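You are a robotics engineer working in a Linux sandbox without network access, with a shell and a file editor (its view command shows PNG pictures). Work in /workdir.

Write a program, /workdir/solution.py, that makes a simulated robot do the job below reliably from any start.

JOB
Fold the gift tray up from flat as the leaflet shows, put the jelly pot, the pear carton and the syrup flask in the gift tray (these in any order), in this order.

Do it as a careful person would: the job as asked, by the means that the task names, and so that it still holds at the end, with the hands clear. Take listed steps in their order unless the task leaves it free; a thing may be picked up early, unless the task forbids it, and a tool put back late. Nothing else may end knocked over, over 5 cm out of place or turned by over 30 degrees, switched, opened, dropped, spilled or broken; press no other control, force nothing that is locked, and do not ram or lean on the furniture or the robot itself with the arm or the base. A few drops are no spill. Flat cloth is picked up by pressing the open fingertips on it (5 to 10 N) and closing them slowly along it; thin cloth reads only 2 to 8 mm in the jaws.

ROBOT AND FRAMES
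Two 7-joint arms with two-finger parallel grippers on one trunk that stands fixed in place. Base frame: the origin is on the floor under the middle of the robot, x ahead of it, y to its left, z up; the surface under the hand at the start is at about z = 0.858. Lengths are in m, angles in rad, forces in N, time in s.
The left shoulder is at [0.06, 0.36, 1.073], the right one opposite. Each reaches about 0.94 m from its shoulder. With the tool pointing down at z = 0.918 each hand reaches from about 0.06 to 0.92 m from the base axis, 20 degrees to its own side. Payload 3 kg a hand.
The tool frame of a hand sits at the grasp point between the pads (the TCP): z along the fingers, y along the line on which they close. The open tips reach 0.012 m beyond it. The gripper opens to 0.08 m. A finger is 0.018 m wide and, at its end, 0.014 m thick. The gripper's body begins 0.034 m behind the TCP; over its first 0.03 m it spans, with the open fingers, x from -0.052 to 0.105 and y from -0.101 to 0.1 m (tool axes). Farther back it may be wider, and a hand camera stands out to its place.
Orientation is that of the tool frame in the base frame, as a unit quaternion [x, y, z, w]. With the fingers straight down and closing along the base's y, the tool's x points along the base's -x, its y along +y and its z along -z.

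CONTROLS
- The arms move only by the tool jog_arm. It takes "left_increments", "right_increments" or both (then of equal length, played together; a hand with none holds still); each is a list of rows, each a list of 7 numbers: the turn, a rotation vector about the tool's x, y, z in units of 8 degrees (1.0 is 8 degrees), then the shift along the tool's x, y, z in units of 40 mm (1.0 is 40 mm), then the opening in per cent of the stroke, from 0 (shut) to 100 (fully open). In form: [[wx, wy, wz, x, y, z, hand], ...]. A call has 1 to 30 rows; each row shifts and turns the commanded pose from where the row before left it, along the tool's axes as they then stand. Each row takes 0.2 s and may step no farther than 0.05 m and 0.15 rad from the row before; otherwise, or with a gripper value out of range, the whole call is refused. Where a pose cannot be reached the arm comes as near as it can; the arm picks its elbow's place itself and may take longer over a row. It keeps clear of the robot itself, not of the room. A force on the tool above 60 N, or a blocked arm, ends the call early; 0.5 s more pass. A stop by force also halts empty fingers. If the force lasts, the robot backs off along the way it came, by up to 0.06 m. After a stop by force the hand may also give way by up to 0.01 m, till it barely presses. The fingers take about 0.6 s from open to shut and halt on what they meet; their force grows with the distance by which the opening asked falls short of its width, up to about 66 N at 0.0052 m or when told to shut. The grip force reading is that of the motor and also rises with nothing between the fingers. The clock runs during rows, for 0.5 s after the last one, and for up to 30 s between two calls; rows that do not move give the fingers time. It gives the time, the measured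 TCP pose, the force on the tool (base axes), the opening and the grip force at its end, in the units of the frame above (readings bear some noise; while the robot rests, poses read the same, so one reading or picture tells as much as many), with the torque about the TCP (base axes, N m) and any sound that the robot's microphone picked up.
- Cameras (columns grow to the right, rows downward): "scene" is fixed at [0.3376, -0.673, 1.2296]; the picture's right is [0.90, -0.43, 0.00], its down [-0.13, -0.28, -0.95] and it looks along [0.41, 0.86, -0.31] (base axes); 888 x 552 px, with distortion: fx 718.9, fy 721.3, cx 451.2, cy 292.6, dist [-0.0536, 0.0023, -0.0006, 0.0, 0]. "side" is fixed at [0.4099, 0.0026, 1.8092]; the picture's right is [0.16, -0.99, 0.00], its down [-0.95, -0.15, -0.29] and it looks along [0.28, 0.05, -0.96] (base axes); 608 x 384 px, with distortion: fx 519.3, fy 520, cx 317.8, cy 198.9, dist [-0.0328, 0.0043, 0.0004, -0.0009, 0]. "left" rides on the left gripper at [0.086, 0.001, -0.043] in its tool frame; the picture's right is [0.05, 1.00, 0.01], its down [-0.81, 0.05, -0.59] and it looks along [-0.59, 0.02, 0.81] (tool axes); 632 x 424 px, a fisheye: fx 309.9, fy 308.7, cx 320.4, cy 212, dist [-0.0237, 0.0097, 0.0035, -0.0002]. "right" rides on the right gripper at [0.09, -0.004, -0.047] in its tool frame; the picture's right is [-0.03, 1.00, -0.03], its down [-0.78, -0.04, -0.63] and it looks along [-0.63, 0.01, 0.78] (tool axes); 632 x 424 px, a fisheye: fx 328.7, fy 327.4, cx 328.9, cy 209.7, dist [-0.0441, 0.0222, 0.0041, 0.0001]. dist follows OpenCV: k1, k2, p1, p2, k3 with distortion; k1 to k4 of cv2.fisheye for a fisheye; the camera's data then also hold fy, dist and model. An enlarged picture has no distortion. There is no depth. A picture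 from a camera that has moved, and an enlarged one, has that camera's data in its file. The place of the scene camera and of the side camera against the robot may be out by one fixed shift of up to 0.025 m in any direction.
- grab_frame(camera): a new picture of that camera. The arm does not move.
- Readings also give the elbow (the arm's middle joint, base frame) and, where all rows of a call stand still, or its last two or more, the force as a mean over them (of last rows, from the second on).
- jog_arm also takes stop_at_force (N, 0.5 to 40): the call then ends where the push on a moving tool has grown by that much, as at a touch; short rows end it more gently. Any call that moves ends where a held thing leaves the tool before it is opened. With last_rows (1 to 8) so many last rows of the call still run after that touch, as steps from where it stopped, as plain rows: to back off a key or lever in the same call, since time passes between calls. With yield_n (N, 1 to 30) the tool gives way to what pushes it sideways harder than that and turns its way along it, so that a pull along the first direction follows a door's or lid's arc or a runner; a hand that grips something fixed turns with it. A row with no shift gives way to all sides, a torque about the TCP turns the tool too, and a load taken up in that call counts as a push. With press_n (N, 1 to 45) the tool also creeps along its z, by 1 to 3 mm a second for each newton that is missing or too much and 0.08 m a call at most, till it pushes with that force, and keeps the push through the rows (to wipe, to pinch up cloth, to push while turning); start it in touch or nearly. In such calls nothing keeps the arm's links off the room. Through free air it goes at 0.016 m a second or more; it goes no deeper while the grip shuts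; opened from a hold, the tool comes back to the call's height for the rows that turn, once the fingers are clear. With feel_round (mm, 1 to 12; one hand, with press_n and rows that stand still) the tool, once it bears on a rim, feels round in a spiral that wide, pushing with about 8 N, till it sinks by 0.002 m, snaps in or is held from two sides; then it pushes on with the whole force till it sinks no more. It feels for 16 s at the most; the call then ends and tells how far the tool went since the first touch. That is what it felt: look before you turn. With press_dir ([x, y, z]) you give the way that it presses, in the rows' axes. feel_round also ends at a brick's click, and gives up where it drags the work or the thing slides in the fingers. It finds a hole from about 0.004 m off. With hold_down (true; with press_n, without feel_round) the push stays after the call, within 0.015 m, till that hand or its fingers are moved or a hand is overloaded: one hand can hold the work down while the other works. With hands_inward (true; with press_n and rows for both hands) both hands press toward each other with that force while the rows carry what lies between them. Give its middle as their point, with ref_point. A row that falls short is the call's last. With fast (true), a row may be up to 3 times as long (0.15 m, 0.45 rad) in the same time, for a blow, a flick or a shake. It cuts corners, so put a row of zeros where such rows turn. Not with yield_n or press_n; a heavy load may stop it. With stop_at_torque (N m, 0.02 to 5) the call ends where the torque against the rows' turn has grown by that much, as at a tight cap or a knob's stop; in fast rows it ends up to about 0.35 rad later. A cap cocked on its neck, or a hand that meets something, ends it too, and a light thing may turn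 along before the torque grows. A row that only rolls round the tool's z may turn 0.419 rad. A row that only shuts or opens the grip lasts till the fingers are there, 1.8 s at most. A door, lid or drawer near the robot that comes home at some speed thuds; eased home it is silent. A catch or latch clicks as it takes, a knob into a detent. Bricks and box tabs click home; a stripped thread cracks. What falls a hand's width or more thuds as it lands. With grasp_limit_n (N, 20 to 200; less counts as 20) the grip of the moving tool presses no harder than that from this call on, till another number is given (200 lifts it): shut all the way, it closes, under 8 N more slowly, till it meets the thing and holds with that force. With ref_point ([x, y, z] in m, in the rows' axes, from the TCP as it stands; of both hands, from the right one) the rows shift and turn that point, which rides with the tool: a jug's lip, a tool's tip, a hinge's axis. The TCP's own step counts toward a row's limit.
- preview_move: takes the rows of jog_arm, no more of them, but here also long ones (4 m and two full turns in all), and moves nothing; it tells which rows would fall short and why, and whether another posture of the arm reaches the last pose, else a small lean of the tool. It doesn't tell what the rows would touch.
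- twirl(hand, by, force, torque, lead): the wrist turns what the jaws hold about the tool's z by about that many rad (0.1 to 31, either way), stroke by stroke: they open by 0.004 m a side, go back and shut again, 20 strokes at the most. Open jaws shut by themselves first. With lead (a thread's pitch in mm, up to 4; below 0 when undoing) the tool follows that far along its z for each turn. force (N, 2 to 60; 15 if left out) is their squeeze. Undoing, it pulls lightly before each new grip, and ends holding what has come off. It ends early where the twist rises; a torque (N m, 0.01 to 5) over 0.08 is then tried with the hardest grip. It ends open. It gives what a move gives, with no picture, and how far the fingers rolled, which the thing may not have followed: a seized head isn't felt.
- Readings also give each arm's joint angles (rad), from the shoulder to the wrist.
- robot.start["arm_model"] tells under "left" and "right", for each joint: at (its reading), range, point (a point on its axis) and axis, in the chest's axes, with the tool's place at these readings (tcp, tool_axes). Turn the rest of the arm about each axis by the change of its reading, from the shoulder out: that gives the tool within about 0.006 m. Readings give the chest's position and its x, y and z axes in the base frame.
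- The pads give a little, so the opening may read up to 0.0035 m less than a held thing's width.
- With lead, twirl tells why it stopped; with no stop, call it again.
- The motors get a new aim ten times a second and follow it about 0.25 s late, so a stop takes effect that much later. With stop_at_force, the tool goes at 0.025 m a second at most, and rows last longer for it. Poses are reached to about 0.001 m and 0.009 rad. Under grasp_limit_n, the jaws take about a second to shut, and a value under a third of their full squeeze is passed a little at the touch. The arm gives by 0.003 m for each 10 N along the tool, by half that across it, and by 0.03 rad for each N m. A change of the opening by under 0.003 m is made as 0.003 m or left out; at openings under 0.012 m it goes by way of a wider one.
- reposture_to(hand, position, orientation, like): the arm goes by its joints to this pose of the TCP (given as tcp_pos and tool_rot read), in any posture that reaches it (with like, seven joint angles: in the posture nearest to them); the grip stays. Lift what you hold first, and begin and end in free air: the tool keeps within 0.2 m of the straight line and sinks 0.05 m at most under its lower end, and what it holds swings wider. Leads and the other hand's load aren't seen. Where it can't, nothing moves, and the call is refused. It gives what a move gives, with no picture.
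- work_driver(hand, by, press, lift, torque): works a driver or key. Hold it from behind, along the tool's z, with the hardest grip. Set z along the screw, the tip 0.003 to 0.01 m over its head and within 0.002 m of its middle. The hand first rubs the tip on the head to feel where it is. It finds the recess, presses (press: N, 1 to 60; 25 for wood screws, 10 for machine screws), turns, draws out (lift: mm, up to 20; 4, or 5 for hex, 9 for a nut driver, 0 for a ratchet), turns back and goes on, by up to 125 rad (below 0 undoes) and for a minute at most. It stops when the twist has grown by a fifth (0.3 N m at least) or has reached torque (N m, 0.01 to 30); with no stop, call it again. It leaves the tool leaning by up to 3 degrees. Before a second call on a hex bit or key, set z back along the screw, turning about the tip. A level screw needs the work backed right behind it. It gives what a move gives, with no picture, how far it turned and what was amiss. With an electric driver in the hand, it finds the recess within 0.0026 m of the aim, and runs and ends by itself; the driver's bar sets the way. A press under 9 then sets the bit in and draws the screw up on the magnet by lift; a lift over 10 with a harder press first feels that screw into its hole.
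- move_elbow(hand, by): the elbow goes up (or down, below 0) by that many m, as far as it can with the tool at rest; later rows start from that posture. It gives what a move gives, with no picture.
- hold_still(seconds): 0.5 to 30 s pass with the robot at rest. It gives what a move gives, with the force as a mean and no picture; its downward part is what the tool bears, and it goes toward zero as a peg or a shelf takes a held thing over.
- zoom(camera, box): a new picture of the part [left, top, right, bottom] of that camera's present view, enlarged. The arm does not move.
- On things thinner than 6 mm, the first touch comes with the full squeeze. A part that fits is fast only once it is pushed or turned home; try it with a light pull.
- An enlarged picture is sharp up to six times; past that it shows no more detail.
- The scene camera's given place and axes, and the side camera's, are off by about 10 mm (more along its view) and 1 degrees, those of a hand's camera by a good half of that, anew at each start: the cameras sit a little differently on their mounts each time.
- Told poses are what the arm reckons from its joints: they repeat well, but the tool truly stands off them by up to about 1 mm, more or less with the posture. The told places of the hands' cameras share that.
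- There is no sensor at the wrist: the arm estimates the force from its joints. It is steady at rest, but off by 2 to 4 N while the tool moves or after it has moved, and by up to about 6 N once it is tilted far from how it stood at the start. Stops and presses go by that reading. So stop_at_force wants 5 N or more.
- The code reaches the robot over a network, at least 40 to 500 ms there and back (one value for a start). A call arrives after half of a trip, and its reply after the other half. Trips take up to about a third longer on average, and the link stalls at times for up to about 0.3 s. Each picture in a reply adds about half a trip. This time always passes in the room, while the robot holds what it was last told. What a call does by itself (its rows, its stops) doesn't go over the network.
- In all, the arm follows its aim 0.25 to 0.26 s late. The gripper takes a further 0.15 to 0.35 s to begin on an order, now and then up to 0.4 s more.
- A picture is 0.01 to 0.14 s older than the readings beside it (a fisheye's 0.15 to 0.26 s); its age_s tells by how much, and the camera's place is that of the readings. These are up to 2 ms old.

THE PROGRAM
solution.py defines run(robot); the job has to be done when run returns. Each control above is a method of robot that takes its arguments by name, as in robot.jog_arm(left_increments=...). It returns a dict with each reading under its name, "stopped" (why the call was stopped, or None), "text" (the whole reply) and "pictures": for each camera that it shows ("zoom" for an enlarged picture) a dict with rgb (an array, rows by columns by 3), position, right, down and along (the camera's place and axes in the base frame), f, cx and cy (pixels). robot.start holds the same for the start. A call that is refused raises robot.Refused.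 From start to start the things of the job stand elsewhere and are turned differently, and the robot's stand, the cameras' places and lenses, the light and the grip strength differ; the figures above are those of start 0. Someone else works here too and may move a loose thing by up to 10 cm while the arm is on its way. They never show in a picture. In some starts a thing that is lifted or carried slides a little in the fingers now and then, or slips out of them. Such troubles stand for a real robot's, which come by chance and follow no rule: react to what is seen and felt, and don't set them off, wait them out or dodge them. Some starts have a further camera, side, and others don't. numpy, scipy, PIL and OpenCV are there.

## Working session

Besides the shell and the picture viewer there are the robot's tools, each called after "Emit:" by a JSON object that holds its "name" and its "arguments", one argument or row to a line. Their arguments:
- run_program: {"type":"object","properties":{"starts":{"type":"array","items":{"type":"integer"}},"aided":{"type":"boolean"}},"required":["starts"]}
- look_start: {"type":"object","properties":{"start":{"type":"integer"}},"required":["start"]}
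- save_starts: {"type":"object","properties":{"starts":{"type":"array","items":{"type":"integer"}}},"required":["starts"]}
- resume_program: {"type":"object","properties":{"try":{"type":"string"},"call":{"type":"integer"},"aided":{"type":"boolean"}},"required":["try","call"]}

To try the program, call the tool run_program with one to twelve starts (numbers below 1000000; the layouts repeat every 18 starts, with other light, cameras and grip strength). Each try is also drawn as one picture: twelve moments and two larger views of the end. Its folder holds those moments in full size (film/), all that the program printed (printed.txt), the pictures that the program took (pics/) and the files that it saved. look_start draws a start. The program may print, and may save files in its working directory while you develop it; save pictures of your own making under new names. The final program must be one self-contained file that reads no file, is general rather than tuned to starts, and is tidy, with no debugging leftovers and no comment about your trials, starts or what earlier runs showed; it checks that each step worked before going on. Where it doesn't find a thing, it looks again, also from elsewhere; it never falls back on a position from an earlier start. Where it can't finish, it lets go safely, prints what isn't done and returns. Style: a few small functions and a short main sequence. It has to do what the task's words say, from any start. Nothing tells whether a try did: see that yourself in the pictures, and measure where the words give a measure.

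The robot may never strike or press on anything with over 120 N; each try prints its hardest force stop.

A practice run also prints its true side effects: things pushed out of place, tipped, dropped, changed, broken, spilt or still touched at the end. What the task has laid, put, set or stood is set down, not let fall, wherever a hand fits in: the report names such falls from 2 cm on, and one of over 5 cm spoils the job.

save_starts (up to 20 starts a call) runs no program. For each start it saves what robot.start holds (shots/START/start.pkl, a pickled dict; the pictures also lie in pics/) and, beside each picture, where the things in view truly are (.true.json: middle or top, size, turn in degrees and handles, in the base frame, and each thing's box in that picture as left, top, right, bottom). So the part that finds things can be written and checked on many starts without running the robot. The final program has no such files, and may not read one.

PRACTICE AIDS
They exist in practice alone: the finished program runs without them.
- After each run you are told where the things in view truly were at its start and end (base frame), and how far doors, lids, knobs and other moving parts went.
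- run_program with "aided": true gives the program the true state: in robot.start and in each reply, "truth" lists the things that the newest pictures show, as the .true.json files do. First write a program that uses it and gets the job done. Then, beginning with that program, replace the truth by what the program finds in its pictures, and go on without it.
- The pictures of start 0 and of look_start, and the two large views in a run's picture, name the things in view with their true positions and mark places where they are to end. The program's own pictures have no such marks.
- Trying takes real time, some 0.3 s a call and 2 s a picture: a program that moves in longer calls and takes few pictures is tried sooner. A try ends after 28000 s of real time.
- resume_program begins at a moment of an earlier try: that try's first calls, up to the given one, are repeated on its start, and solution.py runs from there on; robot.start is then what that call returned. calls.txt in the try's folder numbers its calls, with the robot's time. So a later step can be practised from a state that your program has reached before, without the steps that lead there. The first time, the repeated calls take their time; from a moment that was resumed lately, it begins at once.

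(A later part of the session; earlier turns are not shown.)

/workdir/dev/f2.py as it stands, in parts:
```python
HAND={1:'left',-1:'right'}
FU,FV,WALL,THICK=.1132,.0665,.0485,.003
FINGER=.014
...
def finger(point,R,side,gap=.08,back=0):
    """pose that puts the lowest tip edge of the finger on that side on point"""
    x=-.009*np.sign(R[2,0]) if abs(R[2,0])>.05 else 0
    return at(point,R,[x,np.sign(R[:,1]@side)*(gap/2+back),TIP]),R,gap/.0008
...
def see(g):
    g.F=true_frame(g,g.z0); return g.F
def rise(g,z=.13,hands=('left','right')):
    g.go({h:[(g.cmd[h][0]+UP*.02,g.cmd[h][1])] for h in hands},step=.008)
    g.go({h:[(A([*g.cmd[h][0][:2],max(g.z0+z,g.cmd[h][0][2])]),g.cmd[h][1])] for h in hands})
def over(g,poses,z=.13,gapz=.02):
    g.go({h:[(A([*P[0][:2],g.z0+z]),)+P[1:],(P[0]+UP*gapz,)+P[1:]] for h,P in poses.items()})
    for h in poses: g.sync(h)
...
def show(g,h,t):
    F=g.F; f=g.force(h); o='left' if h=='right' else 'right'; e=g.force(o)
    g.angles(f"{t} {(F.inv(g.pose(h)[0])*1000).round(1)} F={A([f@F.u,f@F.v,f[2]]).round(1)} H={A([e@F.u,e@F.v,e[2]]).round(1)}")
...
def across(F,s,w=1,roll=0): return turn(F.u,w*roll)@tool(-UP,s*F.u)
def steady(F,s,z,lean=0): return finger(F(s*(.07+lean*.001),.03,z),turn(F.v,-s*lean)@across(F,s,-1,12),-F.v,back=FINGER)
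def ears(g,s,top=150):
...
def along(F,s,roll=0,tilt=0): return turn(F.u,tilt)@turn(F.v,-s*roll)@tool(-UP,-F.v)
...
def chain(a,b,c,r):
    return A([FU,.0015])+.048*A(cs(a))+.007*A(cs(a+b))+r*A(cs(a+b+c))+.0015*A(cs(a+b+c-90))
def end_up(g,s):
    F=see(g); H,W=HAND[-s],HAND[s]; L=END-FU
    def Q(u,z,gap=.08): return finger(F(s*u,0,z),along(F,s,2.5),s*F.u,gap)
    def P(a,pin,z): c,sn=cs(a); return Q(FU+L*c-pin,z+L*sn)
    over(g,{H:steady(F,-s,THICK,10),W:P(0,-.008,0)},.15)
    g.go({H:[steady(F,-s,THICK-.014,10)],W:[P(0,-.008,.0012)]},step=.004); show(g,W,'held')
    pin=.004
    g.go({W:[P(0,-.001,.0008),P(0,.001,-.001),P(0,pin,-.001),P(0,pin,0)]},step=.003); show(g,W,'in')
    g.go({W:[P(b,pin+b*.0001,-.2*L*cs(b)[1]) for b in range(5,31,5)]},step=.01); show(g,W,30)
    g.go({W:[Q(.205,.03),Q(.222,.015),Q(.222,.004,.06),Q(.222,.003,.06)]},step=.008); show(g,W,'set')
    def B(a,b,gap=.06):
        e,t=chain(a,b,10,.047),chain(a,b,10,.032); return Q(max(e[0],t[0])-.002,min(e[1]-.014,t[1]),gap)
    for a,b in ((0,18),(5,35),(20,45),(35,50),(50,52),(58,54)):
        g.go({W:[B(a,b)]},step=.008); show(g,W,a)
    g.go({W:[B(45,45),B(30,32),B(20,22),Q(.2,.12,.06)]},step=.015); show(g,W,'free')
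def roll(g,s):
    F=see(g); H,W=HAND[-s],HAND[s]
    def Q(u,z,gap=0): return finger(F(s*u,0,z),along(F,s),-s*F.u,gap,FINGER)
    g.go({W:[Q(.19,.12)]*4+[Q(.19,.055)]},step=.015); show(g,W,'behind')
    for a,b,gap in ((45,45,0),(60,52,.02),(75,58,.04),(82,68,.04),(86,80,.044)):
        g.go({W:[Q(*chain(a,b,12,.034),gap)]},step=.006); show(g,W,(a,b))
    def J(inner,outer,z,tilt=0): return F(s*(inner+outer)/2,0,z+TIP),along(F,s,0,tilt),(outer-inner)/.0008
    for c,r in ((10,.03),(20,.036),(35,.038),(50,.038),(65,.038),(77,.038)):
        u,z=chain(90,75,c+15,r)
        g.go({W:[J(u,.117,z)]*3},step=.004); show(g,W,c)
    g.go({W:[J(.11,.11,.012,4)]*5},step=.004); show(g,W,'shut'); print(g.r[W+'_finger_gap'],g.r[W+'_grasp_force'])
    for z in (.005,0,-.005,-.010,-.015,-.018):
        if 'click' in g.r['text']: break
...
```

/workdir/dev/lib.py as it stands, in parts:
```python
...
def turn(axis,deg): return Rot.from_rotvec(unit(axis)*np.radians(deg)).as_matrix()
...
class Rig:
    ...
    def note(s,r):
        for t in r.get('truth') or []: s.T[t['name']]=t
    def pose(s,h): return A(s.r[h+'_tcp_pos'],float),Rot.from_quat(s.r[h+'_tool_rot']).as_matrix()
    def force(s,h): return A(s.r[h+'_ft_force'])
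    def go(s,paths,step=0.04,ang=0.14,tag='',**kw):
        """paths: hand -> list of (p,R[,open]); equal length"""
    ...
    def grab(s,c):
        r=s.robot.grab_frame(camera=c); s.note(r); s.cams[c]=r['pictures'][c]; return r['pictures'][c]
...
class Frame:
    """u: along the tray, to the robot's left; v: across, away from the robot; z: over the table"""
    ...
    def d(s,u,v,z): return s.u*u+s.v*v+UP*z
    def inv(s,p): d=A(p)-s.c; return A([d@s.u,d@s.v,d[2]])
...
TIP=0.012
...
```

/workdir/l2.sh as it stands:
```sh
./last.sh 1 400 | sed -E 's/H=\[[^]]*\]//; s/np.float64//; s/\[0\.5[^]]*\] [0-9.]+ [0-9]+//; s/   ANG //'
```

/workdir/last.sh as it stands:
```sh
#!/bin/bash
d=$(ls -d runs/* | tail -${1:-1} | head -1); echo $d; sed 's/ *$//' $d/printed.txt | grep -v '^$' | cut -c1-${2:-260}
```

View /workdir/runs/049_start8/film.png

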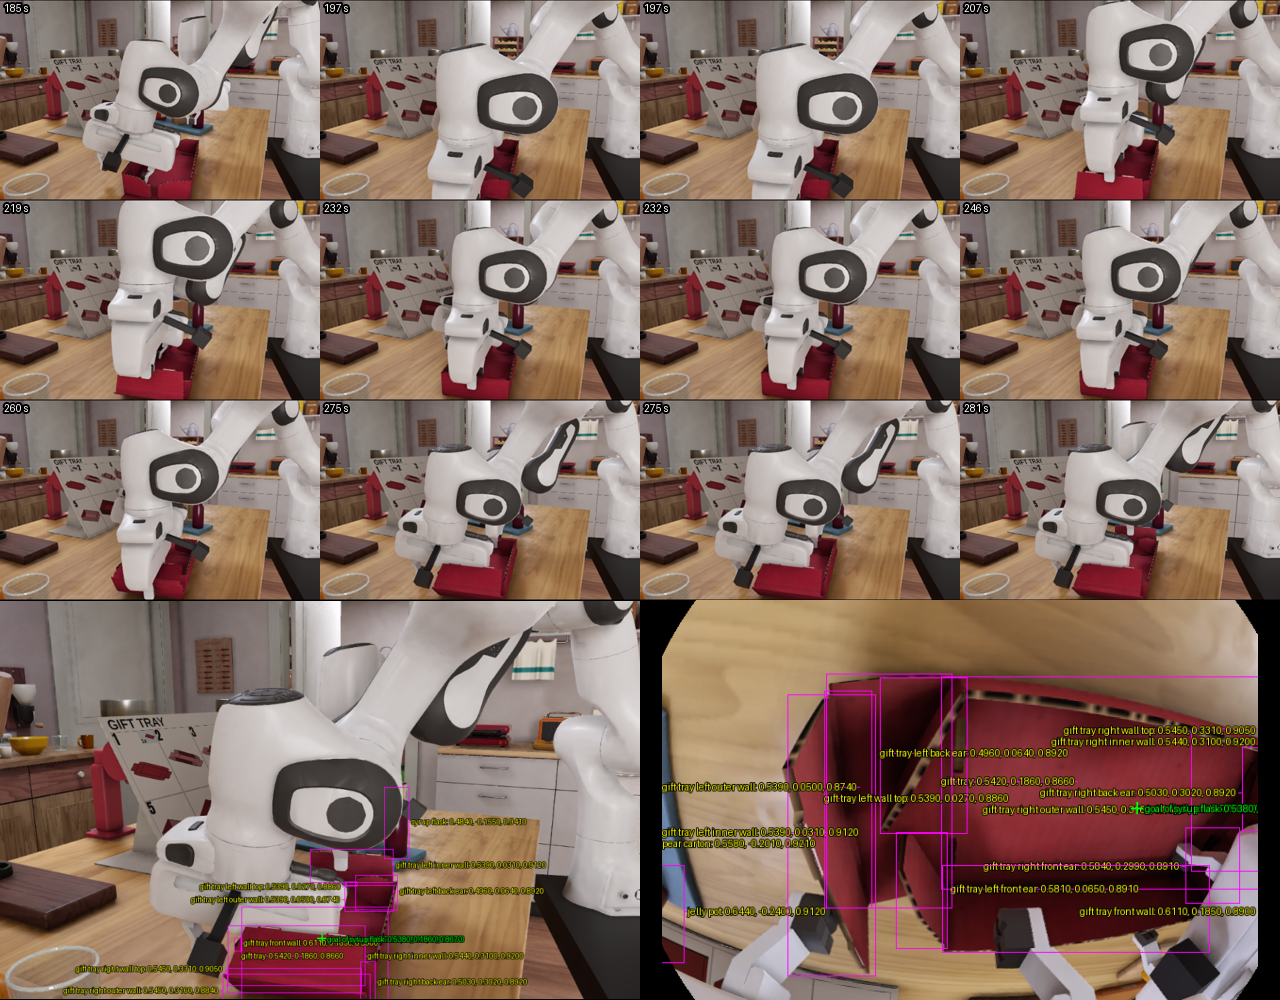

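```bash
cd /workdir && cat > dev/m.py <<'E'
import re
def preview(g,paths):
    rows={}
    for h,ws in paths.items():
        p,R=g.cmd[h]; rows[h]=[]
        for w in ws:
            rows[h].append([*(np.degrees(Rot.from_matrix(R.T@w[1]).as_rotvec())/8).tolist(),*(R.T@(w[0]-p)/.04).tolist(),float(w[2])]); p,R=w[:2]
    return g.robot.preview_move(**{h+'_increments':rows[h] for h in rows})['text']
def main(g,robot):
    g.r=robot.hold_still(seconds=0.5); g.note(g.r); g.quiet=True; g.z0=.8646; g.rest={}
    for h in HAND.values(): print(h,g.r[h+'_joint angles'],g.r[h+'_elbow'])
    first=True
    for c in ((.53,.03),(.53,.18),(.53,.3),(.46,.18),(.6,.18)):
      F=Frame(c,[0,1,0],g.z0); o=''
      for s in (1,-1):
        for name,Hp in (('far',steady(F,-s,0)),('near',finger(F(-s*.07,-.03,0),across(F,-s,1,12),F.v,back=FINGER)),('back',(F(-s*.125,0,.017),across(F,-s),100))):
            us=[.2,.2]+list(np.arange(.15,.0,-.01))
            t=preview(g,{HAND[-s]:[(Hp[0]+F.d(-s*.05,0,.1),)+Hp[1:]]+[Hp]*(len(us)-1),HAND[s]:[(F(s*u,0,.075),along(F,s),50) for u in us]})
            if first: print(t[:600]); first=False
            m=re.search(r'row (\d+): ([^;]*)',t)
            o+=f' {s}{name}: '+(f"{us[int(m[1])-1]:.2f}{'' if 'other arm' in m[2] else m[2]}" if m else 'ok')
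      print(c,o)
E
cat dev/lib.py dev/f2.py dev/m.py > solution.py
```

```text
(no output)
```

Emit:
{"name": "resume_program", "arguments": {
  "try": "047_start8",
  "call": 79,
  "aided": true
}}

```text
start 8: the program ran to its end; ended at 195 s after 31 calls; force stops 0; side effects: none; picture: runs/050_start8/film.png
truly, at the start (base frame, m): gift tray middle [0.597, 0.071, 0.866], turned 116.0 degrees; jelly pot middle [0.644, -0.24, 0.912], turned -103.0 degrees; gift tray inside top [0.593, 0.069, 0.867], turned 116.0 degrees; pear carton middle [0.558, -0.201, 0.921], turned 34.0 degrees; syrup flask middle [0.484, -0.155, 0.941], turned -6.0 degrees; hazelnut cup middle [0.523, -0.353, 0.902], turned -110.0 degrees; gift tray right back ear middle [0.456, 0.157, 0.866], turned to 0.0 degrees (shut 90.0, open 0.0); gift tray right outer wall middle [0.537, 0.195, 0.866], turned to 0.0 degrees (shut 90.0, open 0.0); gift tray right wall top middle [0.525, 0.219, 0.866], turned to 0.0 degrees (shut 90.0, open 0.0); gift tray back wall middle [0.515, 0.032, 0.866], turned to 0.0 degrees (shut 90.0, open 0.0); gift tray right inner wall middle [0.513, 0.244, 0.866], turned to 0.0 degrees (shut 90.0, open 0.0); gift tray right board middle [0.562, -0.196, 0.871], turned 65.0 degrees; gift tray right front ear middle [0.617, 0.235, 0.866], turned to 0.0 degrees (shut 90.0, open 0.0); gift tray front wall middle [0.679, 0.11, 0.866], turned to 0.0 degrees (shut 90.0, open 0.0); gift tray left back ear middle [0.577, -0.093, 0.866], turned to 0.0 degrees (shut 90.0, open 0.0); gift tray left outer wall middle [0.657, -0.053, 0.866], turned to 0.0 degrees (shut 90.0, open 0.0)
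truly, at the end (base frame, m): gift tray middle [0.535, 0.183, 0.866], turned 90.0 degrees; jelly pot middle [0.644, -0.24, 0.912], turned -103.0 degrees; gift tray inside top [0.531, 0.183, 0.867], turned 90.0 degrees; pear carton middle [0.558, -0.201, 0.921], turned 34.0 degrees; syrup flask middle [0.484, -0.155, 0.941], turned -6.0 degrees; gift tray left back ear middle [0.496, 0.066, 0.89], turned to 77.2 degrees (shut 90.0, open 0.0); gift tray right front ear middle [0.575, 0.3, 0.891], turned to 75.8 degrees (shut 90.0, open 0.0); gift tray front wall middle [0.604, 0.183, 0.89], turned to 85.0 degrees (shut 90.0, open 0.0); gift tray left outer wall middle [0.536, 0.045, 0.866], turned to 0.0 degrees (shut 90.0, open 0.0); gift tray left wall top middle [0.536, 0.018, 0.866], turned to 0.1 degrees (shut 90.0, open 0.0); gift tray left front ear middle [0.576, 0.066, 0.891], turned to 76.1 degrees (shut 90.0, open 0.0); gift tray left inner wall middle [0.536, -0.009, 0.866], turned to -0.0 degrees (shut 90.0, open 0.0); gift tray right back ear middle [0.496, 0.298, 0.89], turned to 79.3 degrees (shut 90.0, open 0.0); gift tray right outer wall middle [0.535, 0.32, 0.866], turned to 0.0 degrees (shut 90.0, open 0.0); gift tray right wall top middle [0.535, 0.348, 0.866], turned to 0.2 degrees (shut 90.0, open 0.0); gift tray back wall middle [0.467, 0.183, 0.89], turned to 86.6 degrees (shut 90.0, open 0.0)
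truly, parts that move: gift tray right back ear turns from 90 (shut) to 0 (open) degrees: 0 at the start, 0 to 79.3 on the way, 79.3 at the end; gift tray right outer wall turns from 90 (shut) to 0 (open) degrees: 0 at the start, 0 to 0 on the way, 0 at the end; gift tray right wall top turns from 90 (shut) to 0 (open) degrees: 0 at the start, 0 to 0.2 on the way, 0.2 at the end; gift tray back wall turns from 90 (shut) to 0 (open) degrees: 0 at the start, 0 to 86.6 on the way, 86.6 at the end; gift tray right inner wall turns from 90 (shut) to 0 (open) degrees: 0 at the start, 0 to 0 on the way, 0 at the end; gift tray right front ear turns from 90 (shut) to 0 (open) degrees: 0 at the start, 0 to 75.8 on the way, 75.8 at the end; gift tray front wall turns from 90 (shut) to 0 (open) degrees: 0 at the start, 0 to 85 on the way, 85 at the end; gift tray left back ear turns from 90 (shut) to 0 (open) degrees: 0 at the start, 0 to 77.2 on the way, 77.2 at the end
                                                                                                                                                                                                                                                                                                                                                                                                                                                                                                                                                                                                                                                                                                                                                                                                                                                                                                                                                                                                                                                                                                                                                                                                                                                                                                                                                                                                                                                                                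                                                                                                                                                                                                                                                                                                                                                                                                                                                                                                                                                                                                                                                                                                                                                                                                                                                                                                                                                                                                                                                                                                                  .
```

```bash
cd /workdir && ./last.sh 1 700 | head -20
```

```text
runs/050_start8
left [0.164, 0.063, 0.03, 2.269, -0.077, 0.607, -1.316] [0.16, 0.3409, 1.383]
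right [0.56, 0.194, 0.192, 2.033, -0.049, 0.915, -0.794] [0.1699, -0.2719, 1.3679]
left hand would fall short: row 13, 14, 15, 16, 17 (row 13: the arm would meet the other arm; short by 0.01 m and 0.0 rad; no clear posture reaches the last pose from here)
(0.53, 0.03)  1far: 0.05 1near: 0.05 1back: 0.02 -1far: 0.05 -1near: 0.05 -1back: 0.02
(0.53, 0.18)  1far: 0.05 1near: 0.05 1back: 0.02 -1far: 0.05 -1near: 0.05 -1back: 0.02
(0.53, 0.3)  1far: 0.05 1near: 0.05 1back: 0.02 -1far: 0.14 -1near: 0.05 -1back: 0.04
(0.46, 0.18)  1far: 0.05 1near: 0.05 1back: 0.02 -1far: 0.05 -1near: 0.06 -1back: 0.02
(0.6, 0.18)  1far: 0.05 1near: 0.05 1back: 0.02 -1far: 0.07 -1near: 0.05 -1back: 0.03
                                                                                                                                                                                                                                                                                                                                                                                                                                                                                                                                                                                                                                                                                                                            
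```

```bash
cd /workdir && python3 - <<'E'
s=open('dev/f2.py').read()
s=s[:s.index('def end_up')]
s=s.replace("def steady(F,s,z,lean=0): return finger(F(s*(.07+lean*.001),.03,z),turn(F.v,-s*lean)@across(F,s,-1,12),-F.v,back=FINGER)",
"def steady(F,s,z): return finger(F(s*.07,-.03,z),across(F,s,1,12),F.v,back=FINGER)")
s+='''def end_up(g,s):
    F=see(g); H,W=HAND[-s],HAND[s]
    def Q(u,z,gap=56): return finger(F(s*u/1000,0,z/1000),along(F,s,3),s*F.u,gap/1000)
    over(g,{H:steady(F,-s,THICK),W:Q(223,0)},.15)
    g.go({H:[steady(F,-s,THICK-.014)],W:[Q(223,1.2)]},step=.004); show(g,W,'held')
    g.go({W:[Q(216,.8),Q(214,-1),Q(211,-1),Q(211,0)]},step=.003); show(g,W,'in')
    g.go({W:[Q(210,7),Q(208.5,14),Q(206,20.5)]},step=.01); show(g,W,15)
    for q in ((202,27),(195,35),(185,39),(172,45),(150,56,50),(130,64,44),(112,68,38),(102,68,34)):
        g.go({W:[Q(*q)]},step=.008); show(g,W,q)
    g.go({W:[Q(130,70,34),Q(150,72,34),Q(170,78,34),Q(185,110,34)]},step=.015); show(g,W,'free')
def roll(g,s):
    F=see(g); H,W=HAND[-s],HAND[s]
    def Q(u,z,gap=0): return finger(F(s*u,0,z),along(F,s),-s*F.u,gap,FINGER)
    g.go({W:[Q(.185,.11)]*3+[Q(.185,.06)]},step=.015); show(g,W,'behind')
    for a,b,gap in ((45,45,0),(60,52,.02),(75,58,.04),(82,68,.05),(86,80,.052)):
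        g.go({W:[Q(*chain(a,b,12,.034),gap)]},step=.006); show(g,W,(a,b))
    def J(inner,outer,z,tilt=0): return F(s*(inner+outer)/2000,0,z/1000+TIP),along(F,s,0,tilt),(outer-inner)/.8
    for q in ((78,130,51),(75,127,40),(76,128,26),(80,119,22),(86,118,17),(93,117,14)):
        g.go({W:[J(*q)]*2},step=.004); show(g,W,q)
    g.go({W:[J(110,110,12,4)]*5},step=.004); show(g,W,'shut'); print(g.r[W+'_finger_gap'],g.r[W+'_grasp_force'])
    for z in (5,0,-5,-10,-14):
        if 'click' in g.r['text'] or g.force(W)[2]>42: break
        g.go({W:[J(110,110,z,4)]},step=.002); show(g,W,z)
    g.go({W:[J(110,110,9,4)]+[J(80,140,9,4)]*5},step=.004); show(g,W,'open')
    rise(g); show(g,W,'free')
    for h in HAND.values(): print(h,g.r[h+'_joint angles'],g.r[h+'_elbow'])
'''
open('dev/f2.py','w').write(s)
E
cat > dev/m.py <<'E'
def main(g,robot):
    g.note(robot.hold_still(seconds=0.5)); g.quiet=True; g.z0=.8646; g.rest={}
    for s in (1,-1): end_up(g,s); roll(g,s)
    g.grab('scene'); g.grab('left'); g.grab('right')
E
cat dev/lib.py dev/f2.py dev/m.py > solution.py
cat > last.sh <<'E'
#!/bin/bash
d=$(ls -d runs/* | tail -${1:-1} | head -1); echo $d; grep -v '^ *\.\?$' $d/printed.txt | sed 's/ *$//' | cut -c1-${2:-260}
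E
```

```text
(no output)
```

Emit:
{"name": "resume_program", "arguments": {
  "try": "047_start8",
  "call": 79,
  "aided": true
}}

```text
start 8: the program ran to its end; ended at 301 s after 72 calls; force stops 1, the hardest at 60 N; side effects: none; picture: runs/051_start8/film.png
truly, at the start (base frame, m): gift tray middle [0.597, 0.071, 0.866], turned 116.0 degrees; jelly pot middle [0.644, -0.24, 0.912], turned -103.0 degrees; gift tray inside top [0.593, 0.069, 0.867], turned 116.0 degrees; pear carton middle [0.558, -0.201, 0.921], turned 34.0 degrees; syrup flask middle [0.484, -0.155, 0.941], turned -6.0 degrees; hazelnut cup middle [0.523, -0.353, 0.902], turned -110.0 degrees; gift tray right back ear middle [0.456, 0.157, 0.866], turned to 0.0 degrees (shut 90.0, open 0.0); gift tray right outer wall middle [0.537, 0.195, 0.866], turned to 0.0 degrees (shut 90.0, open 0.0); gift tray right wall top middle [0.525, 0.219, 0.866], turned to 0.0 degrees (shut 90.0, open 0.0); gift tray back wall middle [0.515, 0.032, 0.866], turned to 0.0 degrees (shut 90.0, open 0.0); gift tray right inner wall middle [0.513, 0.244, 0.866], turned to 0.0 degrees (shut 90.0, open 0.0); gift tray right board middle [0.562, -0.196, 0.871], turned 65.0 degrees; gift tray right front ear middle [0.617, 0.235, 0.866], turned to 0.0 degrees (shut 90.0, open 0.0); gift tray front wall middle [0.679, 0.11, 0.866], turned to 0.0 degrees (shut 90.0, open 0.0); gift tray left back ear middle [0.577, -0.093, 0.866], turned to 0.0 degrees (shut 90.0, open 0.0); gift tray left outer wall middle [0.657, -0.053, 0.866], turned to 0.0 degrees (shut 90.0, open 0.0)
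truly, at the end (base frame, m): gift tray middle [0.538, 0.184, 0.866], turned 90.0 degrees; jelly pot middle [0.644, -0.24, 0.912], turned -103.0 degrees; gift tray inside top [0.534, 0.184, 0.867], turned 90.0 degrees; pear carton middle [0.558, -0.201, 0.921], turned 34.0 degrees; syrup flask middle [0.484, -0.155, 0.941], turned -6.0 degrees; gift tray left front ear middle [0.575, 0.067, 0.888], turned to 76.1 degrees (shut 90.0, open 0.0); gift tray left back ear middle [0.5, 0.067, 0.888], turned to 77.3 degrees (shut 90.0, open 0.0); gift tray right back ear middle [0.501, 0.299, 0.888], turned to 79.4 degrees (shut 90.0, open 0.0); gift tray back wall middle [0.472, 0.183, 0.89], turned to 91.6 degrees (shut 90.0, open 0.0); gift tray left outer wall middle [0.538, 0.046, 0.866], turned to 0.3 degrees (shut 90.0, open 0.0); gift tray left inner wall middle [0.538, -0.002, 0.882], turned to 35.1 degrees (shut 90.0, open 0.0); gift tray left wall top middle [0.538, 0.019, 0.866], turned to 5.4 degrees (shut 90.0, open 0.0); gift tray front wall middle [0.604, 0.184, 0.89], turned to 91.3 degrees (shut 90.0, open 0.0); gift tray right outer wall middle [0.538, 0.321, 0.866], turned to 0.2 degrees (shut 90.0, open 0.0); gift tray right front ear middle [0.575, 0.301, 0.888], turned to 75.9 degrees (shut 90.0, open 0.0); gift tray right wall top middle [0.538, 0.348, 0.866], turned to 2.6 degrees (shut 90.0, open 0.0)
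truly, parts that move: gift tray right back ear turns from 90 (shut) to 0 (open) degrees: 0 at the start, 0 to 91.6 on the way, 79.4 at the end; gift tray right outer wall turns from 90 (shut) to 0 (open) degrees: 0 at the start, -0.1 to 1 on the way, 0.2 at the end; gift tray right wall top turns from 90 (shut) to 0 (open) degrees: 0 at the start, 0 to 17 on the way, 2.6 at the end; gift tray back wall turns from 90 (shut) to 0 (open) degrees: 0 at the start, 0 to 92 on the way, 91.6 at the end; gift tray right inner wall turns from 90 (shut) to 0 (open) degrees: 0 at the start, 0 to 75.4 on the way, 36.3 at the end; gift tray right front ear turns from 90 (shut) to 0 (open) degrees: 0 at the start, 0 to 91.6 on the way, 75.9 at the end; gift tray front wall turns from 90 (shut) to 0 (open) degrees: 0 at the start, 0 to 92 on the way, 91.3 at the end; gift tray left back ear turns from 90 (shut) to 0 (open) degrees: 0 at the start, 0 to 91.5 on the way, 77.3 at the end
                                                                                                                                                                                                                                                                                                                                                                                                                                                                                                                                                                                                                                                                                                                                                                                                                                                                                                                                                                                                                                                                                                                                                                                                                                                                                                                                                                                                                                                                      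                                                                                                                                                                                                                                                                                                                                                                                                                                                                                                                                                                                                                                                                                                                                                                                                                                                                                                                                                                                                                                                                                                                            .
```

```bash
cd /workdir && ./l2.sh
```

```text
runs/051_start8
held [194.6  -0.   14.4] F=[0.7 0.6 1. ]   bw=87 fw=85 lbe=77 lfe=76 rbe=79 rfe=76
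in [185.4   0.4  13.9] F=[9.5 0.7 3.9]   bw=87 fw=85 lbe=77 lfe=76 rbe=79 rfe=76
15 [181.3   0.4  34.2] F=[12.2  0.   1.9]   bw=87 fw=85 lbe=77 lfe=76 rbe=79 rfe=76 riw=11 row=1.0 rwt=11
(202, 27) [177.7   0.4  40.9] F=[11.8 -0.4  3.1]   bw=87 fw=85 lbe=77 lfe=76 rbe=79 rfe=76 riw=17 rwt=16
(195, 35) [170.6   0.6  50. ] F=[ 9.3 -1.9  5. ]   bw=87 fw=85 lbe=77 lfe=76 rbe=79 rfe=76 riw=31 rwt=17
(185, 39) [160.1   0.5  56.6] F=[ 8.9 -1.6 10.8]   bw=87 fw=85 lbe=77 lfe=76 rbe=79 rfe=76 riw=53 rwt=11
(172, 45) [144.9   0.5  60.9] F=[ 4.2 -1.2  8.6]   bw=87 fw=85 lbe=77 lfe=76 rbe=79 rfe=76 riw=75 rwt=9.6
(150, 56, 50) [125.1  -0.   68.2] F=[1.6 0.4 1.4]   bw=87 fw=85 lbe=77 lfe=76 rbe=79 rfe=76 riw=36 rwt=2.7
(130, 64, 44) [107.9  -0.2  76.7] F=[ 1.5  0.1 -1. ]   bw=87 fw=85 lbe=77 lfe=76 rbe=79 rfe=76 riw=36 rwt=2.7
(112, 68, 38) [92.5 -0.2 80.4] F=[ 0.2 -0.5  0.1]   bw=87 fw=85 lbe=77 lfe=76 rbe=79 rfe=76 riw=36 rwt=2.7
(102, 68, 34) [85.2 -0.2 80.4] F=[ 0.8 -0.4  1.9]   bw=87 fw=85 lbe=77 lfe=76 rbe=79 rfe=76 riw=36 rwt=2.7
free [168.   -0.3 122. ] F=[-1.5 -0.2  0.2]   bw=87 fw=85 lbe=77 lfe=76 rbe=79 rfe=76 riw=36 rwt=2.7
behind [197.6  -0.2  71.1] F=[0.3 0.6 1.9]   bw=87 fw=85 lbe=77 lfe=76 rbe=79 rfe=76 riw=36 rwt=2.7
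(45, 45) [154.9  -0.4  87.2] F=[1.7 0.6 0.5]   bw=87 fw=85 lbe=77 lfe=76 rbe=79 rfe=76 riw=36 rwt=2.7
(60, 52) [140.2   0.   89.7] F=[0.9 0.4 0.8]   bw=87 fw=85 lbe=77 lfe=76 rbe=79 rfe=76 riw=36 rwt=2.7
(75, 58) [127.4   0.5  84.7] F=[2.1 0.2 1.9]   bw=87 fw=85 lbe=77 lfe=76 rbe=79 rfe=76 riw=36 rwt=2.7
(82, 68) [120.7  -0.1  75.6] F=[2.2 0.7 1.8]   bw=87 fw=85 lbe=77 lfe=76 rbe=79 rfe=76 riw=36 rwt=2.7
(86, 80) [114.8  -0.3  65. ] F=[1.2 0.7 2.7]   bw=87 fw=85 lbe=77 lfe=76 rbe=79 rfe=76 riw=36 rwt=2.7
(78, 130, 51) [103.1   0.5  62.1] F=[2.4 0.7 1.9]   bw=87 fw=85 lbe=77 lfe=76 rbe=79 rfe=76 riw=36 rwt=2.7
(75, 127, 40) [99.6  0.1 51. ] F=[1.1 1.6 3.1]   bw=87 fw=85 lbe=77 lfe=76 rbe=79 rfe=76 riw=36 rwt=2.7
(76, 128, 26) [100.8  -0.3  37.3] F=[0.5 0.9 2.4]   bw=87 fw=85 lbe=77 lfe=76 rbe=79 rfe=76 riw=36 rwt=2.7
(80, 119, 22) [98.1  0.1 33. ] F=[1.7 0.9 2.4]   bw=87 fw=85 lbe=77 lfe=76 rbe=84 rfe=84 riw=36 rwt=2.7
(86, 118, 17) [101.2   0.2  27.9] F=[1.2 0.4 2.1]   bw=87 fw=85 lbe=77 lfe=76 rbe=85 rfe=85 riw=36 rwt=2.7
(93, 117, 14) [103.6   0.   25.4] F=[0.7 0.9 1.9]   bw=87 fw=85 lbe=77 lfe=76 rbe=86 rfe=86 riw=36 rwt=2.7
shut [109.   -0.2  23.8] F=[-1.3 -3.1  3.7]   bw=86 fw=85 lbe=77 lfe=76 rbe=91 rfe=91 riw=36 rwt=2.7
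0.0029 20.8
5 [108.4  -0.3  22.5] F=[-1.  -4.9 15.1]   bw=87 fw=86 lbe=77 lfe=76 rbe=92 rfe=92 riw=36 rwt=2.7
0 [108.8   0.4  17.6] F=[ 1.6 -4.6 18.1]   bw=92 fw=90 lbe=77 lfe=76 rbe=91 rfe=91 riw=36 rwt=2.7
-5 [108.8   0.4  17.3] F=[ 1.7 -9.8 29. ]   bw=92 fw=90 lbe=77 lfe=76 rbe=91 rfe=91 riw=36 rwt=2.7
-10 [109.1   0.7  15.3] F=[  2.8 -10.8  36.9]   bw=92 fw=92 lbe=77 lfe=76 rbe=91 rfe=91 riw=36 rwt=2.7
-14 [109.1   0.7  15.1] F=[  3.6 -15.   47. ]   bw=92 fw=92 lbe=77 lfe=76 rbe=91 rfe=91 riw=36 rwt=2.7
[239.7]  left n=11 p=[109.3   0.   16.8] e=[ 0.  -0.7 -4.2] 0.2deg F=[ 0.5 -0.3  0.7] gap=0.0595 gf=0.1 stopped in row 7 (right hand): the force on the tool passed its limit at 60 N (the readings are from after the stop); the commanded pose is now the measured one
open [109.3   0.   16.8] F=[-0.3  0.5  0.7]   bw=91 fw=91 lbe=77 lfe=76 rbe=80 rfe=76 riw=36 rwt=2.6
free [109.8  -0.5 130.6] F=[ 0.5 -0.1  0.4]   bw=91 fw=91 lbe=77 lfe=76 rbe=79 rfe=76 riw=36 rwt=2.6
left [0.108, -0.068, 0.03, 2.344, 0.014, 0.935, 0.129] [0.1199, 0.3511, 1.394]
right [0.623, 0.353, 0.239, 1.791, 0.058, 1.117, -0.749] [0.198, -0.2372, 1.3419]
held [-195.6   -0.8   15. ] F=[0.3 0.3 1.5]   bw=91 fw=91 lbe=77 lfe=76 rbe=79 rfe=76 riw=36 rwt=2.6
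in [-185.9    0.1   14.7] F=[-4.1  0.1  5.2]   bw=91 fw=91 lbe=77 lfe=76 rbe=79 rfe=76 riw=36 rwt=2.6
15 [-182.7    0.3   33. ] F=[-8.6  1.3  0.3]   bw=91 fw=91 lbe=77 lfe=76 liw=6.9 low=3.8 lwt=7.3 rbe=79 rfe=76 riw=36 rwt=2.6
(202, 27) [-179.7    0.4   40. ] F=[-9.9 -1.   1.5]   bw=91 fw=91 lbe=77 lfe=76 liw=13 low=2.6 lwt=13 rbe=79 rfe=76 riw=36 rwt=2.6
(195, 35) [-170.9    0.6   50.1] F=[-8.7 -1.4  6. ]   bw=91 fw=91 lbe=77 lfe=76 liw=26 lwt=21 rbe=79 rfe=76 riw=36 rwt=2.6
(185, 39) [-160.8    0.7   57.3] F=[-8.5 -3.9 12.1]   bw=91 fw=91 lbe=77 lfe=76 liw=47 lwt=16 rbe=79 rfe=76 riw=36 rwt=2.6
(172, 45) [-146.     0.4   62.4] F=[-3.2 -0.   9.5]   bw=91 fw=91 lbe=77 lfe=76 liw=69 lwt=14 rbe=79 rfe=76 riw=36 rwt=2.6
(150, 56, 50) [-126.1    0.4   69.3] F=[-0.5 -0.5  0. ]   bw=91 fw=91 lbe=77 lfe=76 liw=35 lwt=5.4 rbe=79 rfe=76 riw=36 rwt=2.6
(130, 64, 44) [-108.8    0.1   77.3] F=[-0.7  1.  -0.9]   bw=91 fw=91 lbe=77 lfe=76 liw=35 lwt=5.4 rbe=79 rfe=76 riw=36 rwt=2.6
(112, 68, 38) [-94.5  -0.6  81.3] F=[-0.3  0.9  0.3]   bw=91 fw=91 lbe=77 lfe=76 liw=35 lwt=5.4 rbe=79 rfe=76 riw=36 rwt=2.6
(102, 68, 34) [-86.1   0.1  80.6] F=[ 0.2  0.3 -1. ]   bw=91 fw=91 lbe=77 lfe=76 liw=35 lwt=5.4 rbe=79 rfe=76 riw=36 rwt=2.6
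free [-168.7    0.1  122.6] F=[-0.7  0.3 -0.9]   bw=91 fw=91 lbe=77 lfe=76 liw=35 lwt=5.4 rbe=79 rfe=76 riw=36 rwt=2.6
behind [-199.1   -0.4   71.6] F=[0.6 2.1 0.9]   bw=91 fw=91 lbe=77 lfe=76 liw=35 lwt=5.4 rbe=79 rfe=76 riw=36 rwt=2.6
(45, 45) [-156.2    0.    87. ] F=[ 0.9 -0.3  0.5]   bw=91 fw=91 lbe=77 lfe=76 liw=35 lwt=5.4 rbe=79 rfe=76 riw=36 rwt=2.6
(60, 52) [-141.6    0.2   90.5] F=[-0.9  1.2  0.2]   bw=91 fw=91 lbe=77 lfe=76 liw=35 lwt=5.4 rbe=79 rfe=76 riw=36 rwt=2.6
(75, 58) [-128.3    0.    85.6] F=[ 0.4 -0.9  0.7]   bw=91 fw=91 lbe=77 lfe=76 liw=35 lwt=5.4 rbe=79 rfe=76 riw=36 rwt=2.6
(82, 68) [-121.4    0.1   76.5] F=[-0.9  1.2  1.3]   bw=91 fw=91 lbe=77 lfe=76 liw=35 lwt=5.4 rbe=79 rfe=76 riw=36 rwt=2.6
(86, 80) [-116.3   -0.2   65.4] F=[1.8 2.2 0.3]   bw=91 fw=91 lbe=77 lfe=76 liw=35 lwt=5.4 rbe=79 rfe=76 riw=36 rwt=2.6
(78, 130, 51) [-104.    -0.    62.6] F=[0.2 1.1 0.3]   bw=91 fw=91 lbe=77 lfe=76 liw=35 lwt=5.4 rbe=79 rfe=76 riw=36 rwt=2.6
(75, 127, 40) [-100.4   -0.3   51.8] F=[0.3 0.8 1.2]   bw=91 fw=91 lbe=77 lfe=76 liw=35 lwt=5.4 rbe=79 rfe=76 riw=36 rwt=2.6
(76, 128, 26) [-101.8   -0.5   37.9] F=[-0.1  0.2  1.9]   bw=91 fw=91 lbe=77 lfe=76 liw=35 lwt=5.4 rbe=79 rfe=76 riw=36 rwt=2.6
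(80, 119, 22) [-99.4  -0.4  33.4] F=[-0.   1.1  0.9]   bw=91 fw=91 lbe=83 lfe=83 liw=35 lwt=5.4 rbe=79 rfe=76 riw=36 rwt=2.6
(86, 118, 17) [-102.    -0.    28.7] F=[-0.9 -0.4 -1. ]   bw=91 fw=90 lbe=84 lfe=84 liw=35 lwt=5.4 rbe=79 rfe=76 riw=36 rwt=2.6
(93, 117, 14) [-104.8   -0.2   25.6] F=[-0.9  0.7 -0.4]   bw=91 fw=90 lbe=85 lfe=85 liw=35 lwt=5.4 rbe=79 rfe=76 riw=36 rwt=2.6
shut [-109.7   -0.3   24.4] F=[-1.6 -0.1  2.2]   bw=91 fw=90 lbe=90 lfe=90 liw=35 lwt=5.4 rbe=79 rfe=76 riw=36 rwt=2.6
0.0029 21.3
5 [-109.2   -0.2   24. ] F=[-0.8 -1.5 12.7]   bw=91 fw=91 lbe=91 lfe=91 liw=35 lwt=5.4 rbe=79 rfe=76 riw=36 rwt=2.6
0 [-108.3   -0.1   23.2] F=[-3.1 -3.9 20. ]   bw=92 fw=91 lbe=91 lfe=91 liw=35 lwt=5.4 rbe=79 rfe=76 riw=36 rwt=2.6
-5 [-108.4   -0.2   22.4] F=[-6.1 -7.1 29.1]   bw=92 fw=92 lbe=91 lfe=91 liw=35 lwt=5.4 rbe=79 rfe=76 riw=36 rwt=2.6
-10 [-108.4    0.4   21.1] F=[-6.7 -7.1 35. ]   bw=92 fw=92 lbe=91 lfe=91 liw=35 lwt=5.4 rbe=79 rfe=76 riw=36 rwt=2.6
-14 [-108.3    0.9   17.3] F=[-8.  -5.7 36.8]   bw=92 fw=92 lbe=92 lfe=92 liw=35 lwt=5.4 rbe=79 rfe=76 riw=36 rwt=2.6
open [-109.9   -0.8   20.3] F=[ 0.3  0.5 -0.6]   bw=92 fw=91 lbe=77 lfe=76 liw=35 lwt=5.4 rbe=79 rfe=76 riw=36 rwt=2.6
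free [-110.1    0.2  130.3] F=[ 0.5 -0.2  0.9]   bw=92 fw=91 lbe=77 lfe=76 liw=35 lwt=5.4 rbe=79 rfe=76 riw=36 rwt=2.6
left [0.25, -0.199, -0.009, 2.47, 0.056, 1.072, -1.356] [0.0779, 0.356, 1.399]
right [0.679, 0.394, 0.051, 1.717, 0.04, 1.086, 0.703] [0.2112, -0.233, 1.333]
```

```bash
cd /workdir && ./last.sh 1 400 | grep -oE "ANG .*H=\[[^]]*\]" | sed -E 's/\[[^]]*\] F=\[[^]]*\]//' | sed -n '1,4p;22,36p;54,62p'
```

```text
ANG held  H=[-8.3 -4.9 21.4]
ANG in  H=[-8.2 -5.  21.4]
ANG 15  H=[-8.6 -4.3 21.8]
ANG (202, 27)  H=[-8.6 -4.4 21.9]
ANG (80, 119, 22)  H=[-5.5 -3.1 20.9]
ANG (86, 118, 17)  H=[-5.6 -2.8 20.9]
ANG (93, 117, 14)  H=[-5.4 -3.  20.9]
ANG shut  H=[-5.6 -3.1 20.8]
ANG 5  H=[-5.1 -2.4 20.4]
ANG 0  H=[-4.9 -2.3 20.2]
ANG -5  H=[-4.7 -1.7 19.9]
ANG -10  H=[-4.3 -1.2 19.5]
ANG -14  H=[-4.  -0.7 19.3]
ANG open  H=[-0.7 -2.1  3.8]
ANG free  H=[-0.3 -1.2  1.4]
ANG held  H=[ 4.3 -9.9 27.1]
ANG in  H=[ 4.1 -9.5 26.5]
ANG 15  H=[ 4.1 -9.4 26.4]
ANG (202, 27)  H=[ 4.4 -9.1 25.9]
ANG (80, 119, 22)  H=[ 1.8 -6.6 25.2]
ANG (86, 118, 17)  H=[ 1.7 -6.6 25.1]
ANG (93, 117, 14)  H=[ 1.6 -6.4 25. ]
ANG shut  H=[ 1.4 -6.2 24.8]
ANG 5  H=[ 1.5 -5.7 24.4]
ANG 0  H=[ 1.7 -5.2 23.8]
ANG -5  H=[ 1.7 -4.5 23.3]
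ANG -10  H=[ 2.1 -4.  23. ]
ANG -14  H=[ 1.7 -4.4 24. ]
```

```bash
cd /workdir && python3 - <<'E'
s=open('dev/f2.py').read()
a=s.index("    g.go({W:[Q(210,7)"); b=s.index("    g.go({W:[Q(130,70,34)")
s=s[:a]+'''    g.go({W:[Q(210,7),Q(208.5,14),Q(206,21),Q(203,28),Q(199,34.5),Q(194.5,40)]},step=.01); show(g,W,30)
    g.go({W:[Q(205,30),Q(220,15),Q(221,3)]},step=.008); show(g,W,'set')
    for q in ((209,8),(197,30),(171,53),(150,62,50),(130,67,44),(112,69,38),(102,68,34)):
        g.go({W:[Q(*q)]},step=.008); show(g,W,q)
'''+s[b:]
s=s.replace("    g.go({W:[J(110,110,9,4)]+[J(80,140,9,4)]*5},step=.004)","    z=F.inv(g.pose(W)[0])[2]*1000-13\n    g.go({W:[J(110,110,z,4)]+[J(80,140,z,4)]*5},step=.004)")
open('dev/f2.py','w').write(s)
E
cat dev/lib.py dev/f2.py dev/m.py > solution.py
```

```text
(no output)
```

Emit:
{"name": "resume_program", "arguments": {
  "try": "047_start8",
  "call": 79,
  "aided": true
}}

```text
start 8: the program ran to its end; ended at 304 s after 69 calls; force stops 0; side effects: none; picture: runs/052_start8/film.png
truly, at the start (base frame, m): gift tray middle [0.597, 0.071, 0.866], turned 116.0 degrees; jelly pot middle [0.644, -0.24, 0.912], turned -103.0 degrees; gift tray inside top [0.593, 0.069, 0.867], turned 116.0 degrees; pear carton middle [0.558, -0.201, 0.921], turned 34.0 degrees; syrup flask middle [0.484, -0.155, 0.941], turned -6.0 degrees; hazelnut cup middle [0.523, -0.353, 0.902], turned -110.0 degrees; gift tray right back ear middle [0.456, 0.157, 0.866], turned to 0.0 degrees (shut 90.0, open 0.0); gift tray right outer wall middle [0.537, 0.195, 0.866], turned to 0.0 degrees (shut 90.0, open 0.0); gift tray right wall top middle [0.525, 0.219, 0.866], turned to 0.0 degrees (shut 90.0, open 0.0); gift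 tray back wall middle [0.515, 0.032, 0.866], turned to 0.0 degrees (shut 90.0, open 0.0); gift tray right inner wall middle [0.513, 0.244, 0.866], turned to 0.0 degrees (shut 90.0, open 0.0); gift tray right board middle [0.562, -0.196, 0.871], turned 65.0 degrees; gift tray right front ear middle [0.617, 0.235, 0.866], turned to 0.0 degrees (shut 90.0, open 0.0); gift tray front wall middle [0.679, 0.11, 0.866], turned to 0.0 degrees (shut 90.0, open 0.0); gift tray left back ear middle [0.577, -0.093, 0.866], turned to 0.0 degrees (shut 90.0, open 0.0); gift tray left outer wall middle [0.657, -0.053, 0.866], turned to 0.0 degrees (shut 90.0, open 0.0)
truly, at the end (base frame, m): gift tray middle [0.538, 0.183, 0.866], turned 90.0 degrees; jelly pot middle [0.644, -0.24, 0.912], turned -103.0 degrees; gift tray inside top [0.534, 0.183, 0.867], turned 90.0 degrees; pear carton middle [0.558, -0.201, 0.921], turned 34.0 degrees; syrup flask middle [0.484, -0.155, 0.941], turned -6.0 degrees; gift tray left inner wall middle [0.538, 0.064, 0.918], turned to 53.1 degrees (shut 90.0, open 0.0); gift tray left wall top middle [0.538, 0.041, 0.907], turned to 55.7 degrees (shut 90.0, open 0.0); gift tray left back ear middle [0.499, 0.07, 0.891], turned to 84.1 degrees (shut 90.0, open 0.0); gift tray left outer wall middle [0.538, 0.055, 0.885], turned to 51.1 degrees (shut 90.0, open 0.0); gift tray left front ear middle [0.577, 0.07, 0.891], turned to 84.1 degrees (shut 90.0, open 0.0); gift tray right back ear middle [0.499, 0.296, 0.891], turned to 83.3 degrees (shut 90.0, open 0.0); gift tray right inner wall middle [0.538, 0.308, 0.921], turned to 41.1 degrees (shut 90.0, open 0.0); gift tray back wall middle [0.47, 0.183, 0.89], turned to 86.1 degrees (shut 90.0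, open 0.0); gift tray right wall top middle [0.538, 0.328, 0.905], turned to 56.8 degrees (shut 90.0, open 0.0); gift tray right outer wall middle [0.538, 0.313, 0.884], turned to 47.2 degrees (shut 90.0, open 0.0); gift tray right front ear middle [0.577, 0.297, 0.891], turned to 83.3 degrees (shut 90.0, open 0.0)
truly, parts that move: gift tray right back ear turns from 90 (shut) to 0 (open) degrees: 0 at the start, 0 to 93.7 on the way, 83.3 at the end; gift tray right outer wall turns from 90 (shut) to 0 (open) degrees: 0 at the start, 0 to 90.8 on the way, 47.2 at the end; gift tray right wall top turns from 90 (shut) to 0 (open) degrees: 0 at the start, 0 to 99.2 on the way, 56.8 at the end; gift tray back wall turns from 90 (shut) to 0 (open) degrees: 0 at the start, 0 to 86.6 on the way, 86.1 at the end; gift tray right inner wall turns from 90 (shut) to 0 (open) degrees: 0 at the start, 0 to 73 on the way, 41.1 at the end; gift tray right front ear turns from 90 (shut) to 0 (open) degrees: 0 at the start, 0 to 94.6 on the way, 83.3 at the end; gift tray front wall turns from 90 (shut) to 0 (open) degrees: 0 at the start, 0 to 86.7 on the way, 86 at the end; gift tray left back ear turns from 90 (shut) to 0 (open) degrees: 0 at the start, 0 to 96.6 on the way, 84.1 at the end
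                                                                                                                                                                                                                                                                                                                                                                                                                                                                                                                                                                                                                                                                                                                                                                                                                                                                                                                                                                                                                                                                                                                                                                                                                                                                                                                                                                                                                                                                                                                                                                                                                                                                                                                                                                                                                                                                                                                                                                                                                                                                                                                                                                                                                                                                                                                                                                                                                                                                                                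                                                                                                  .
```

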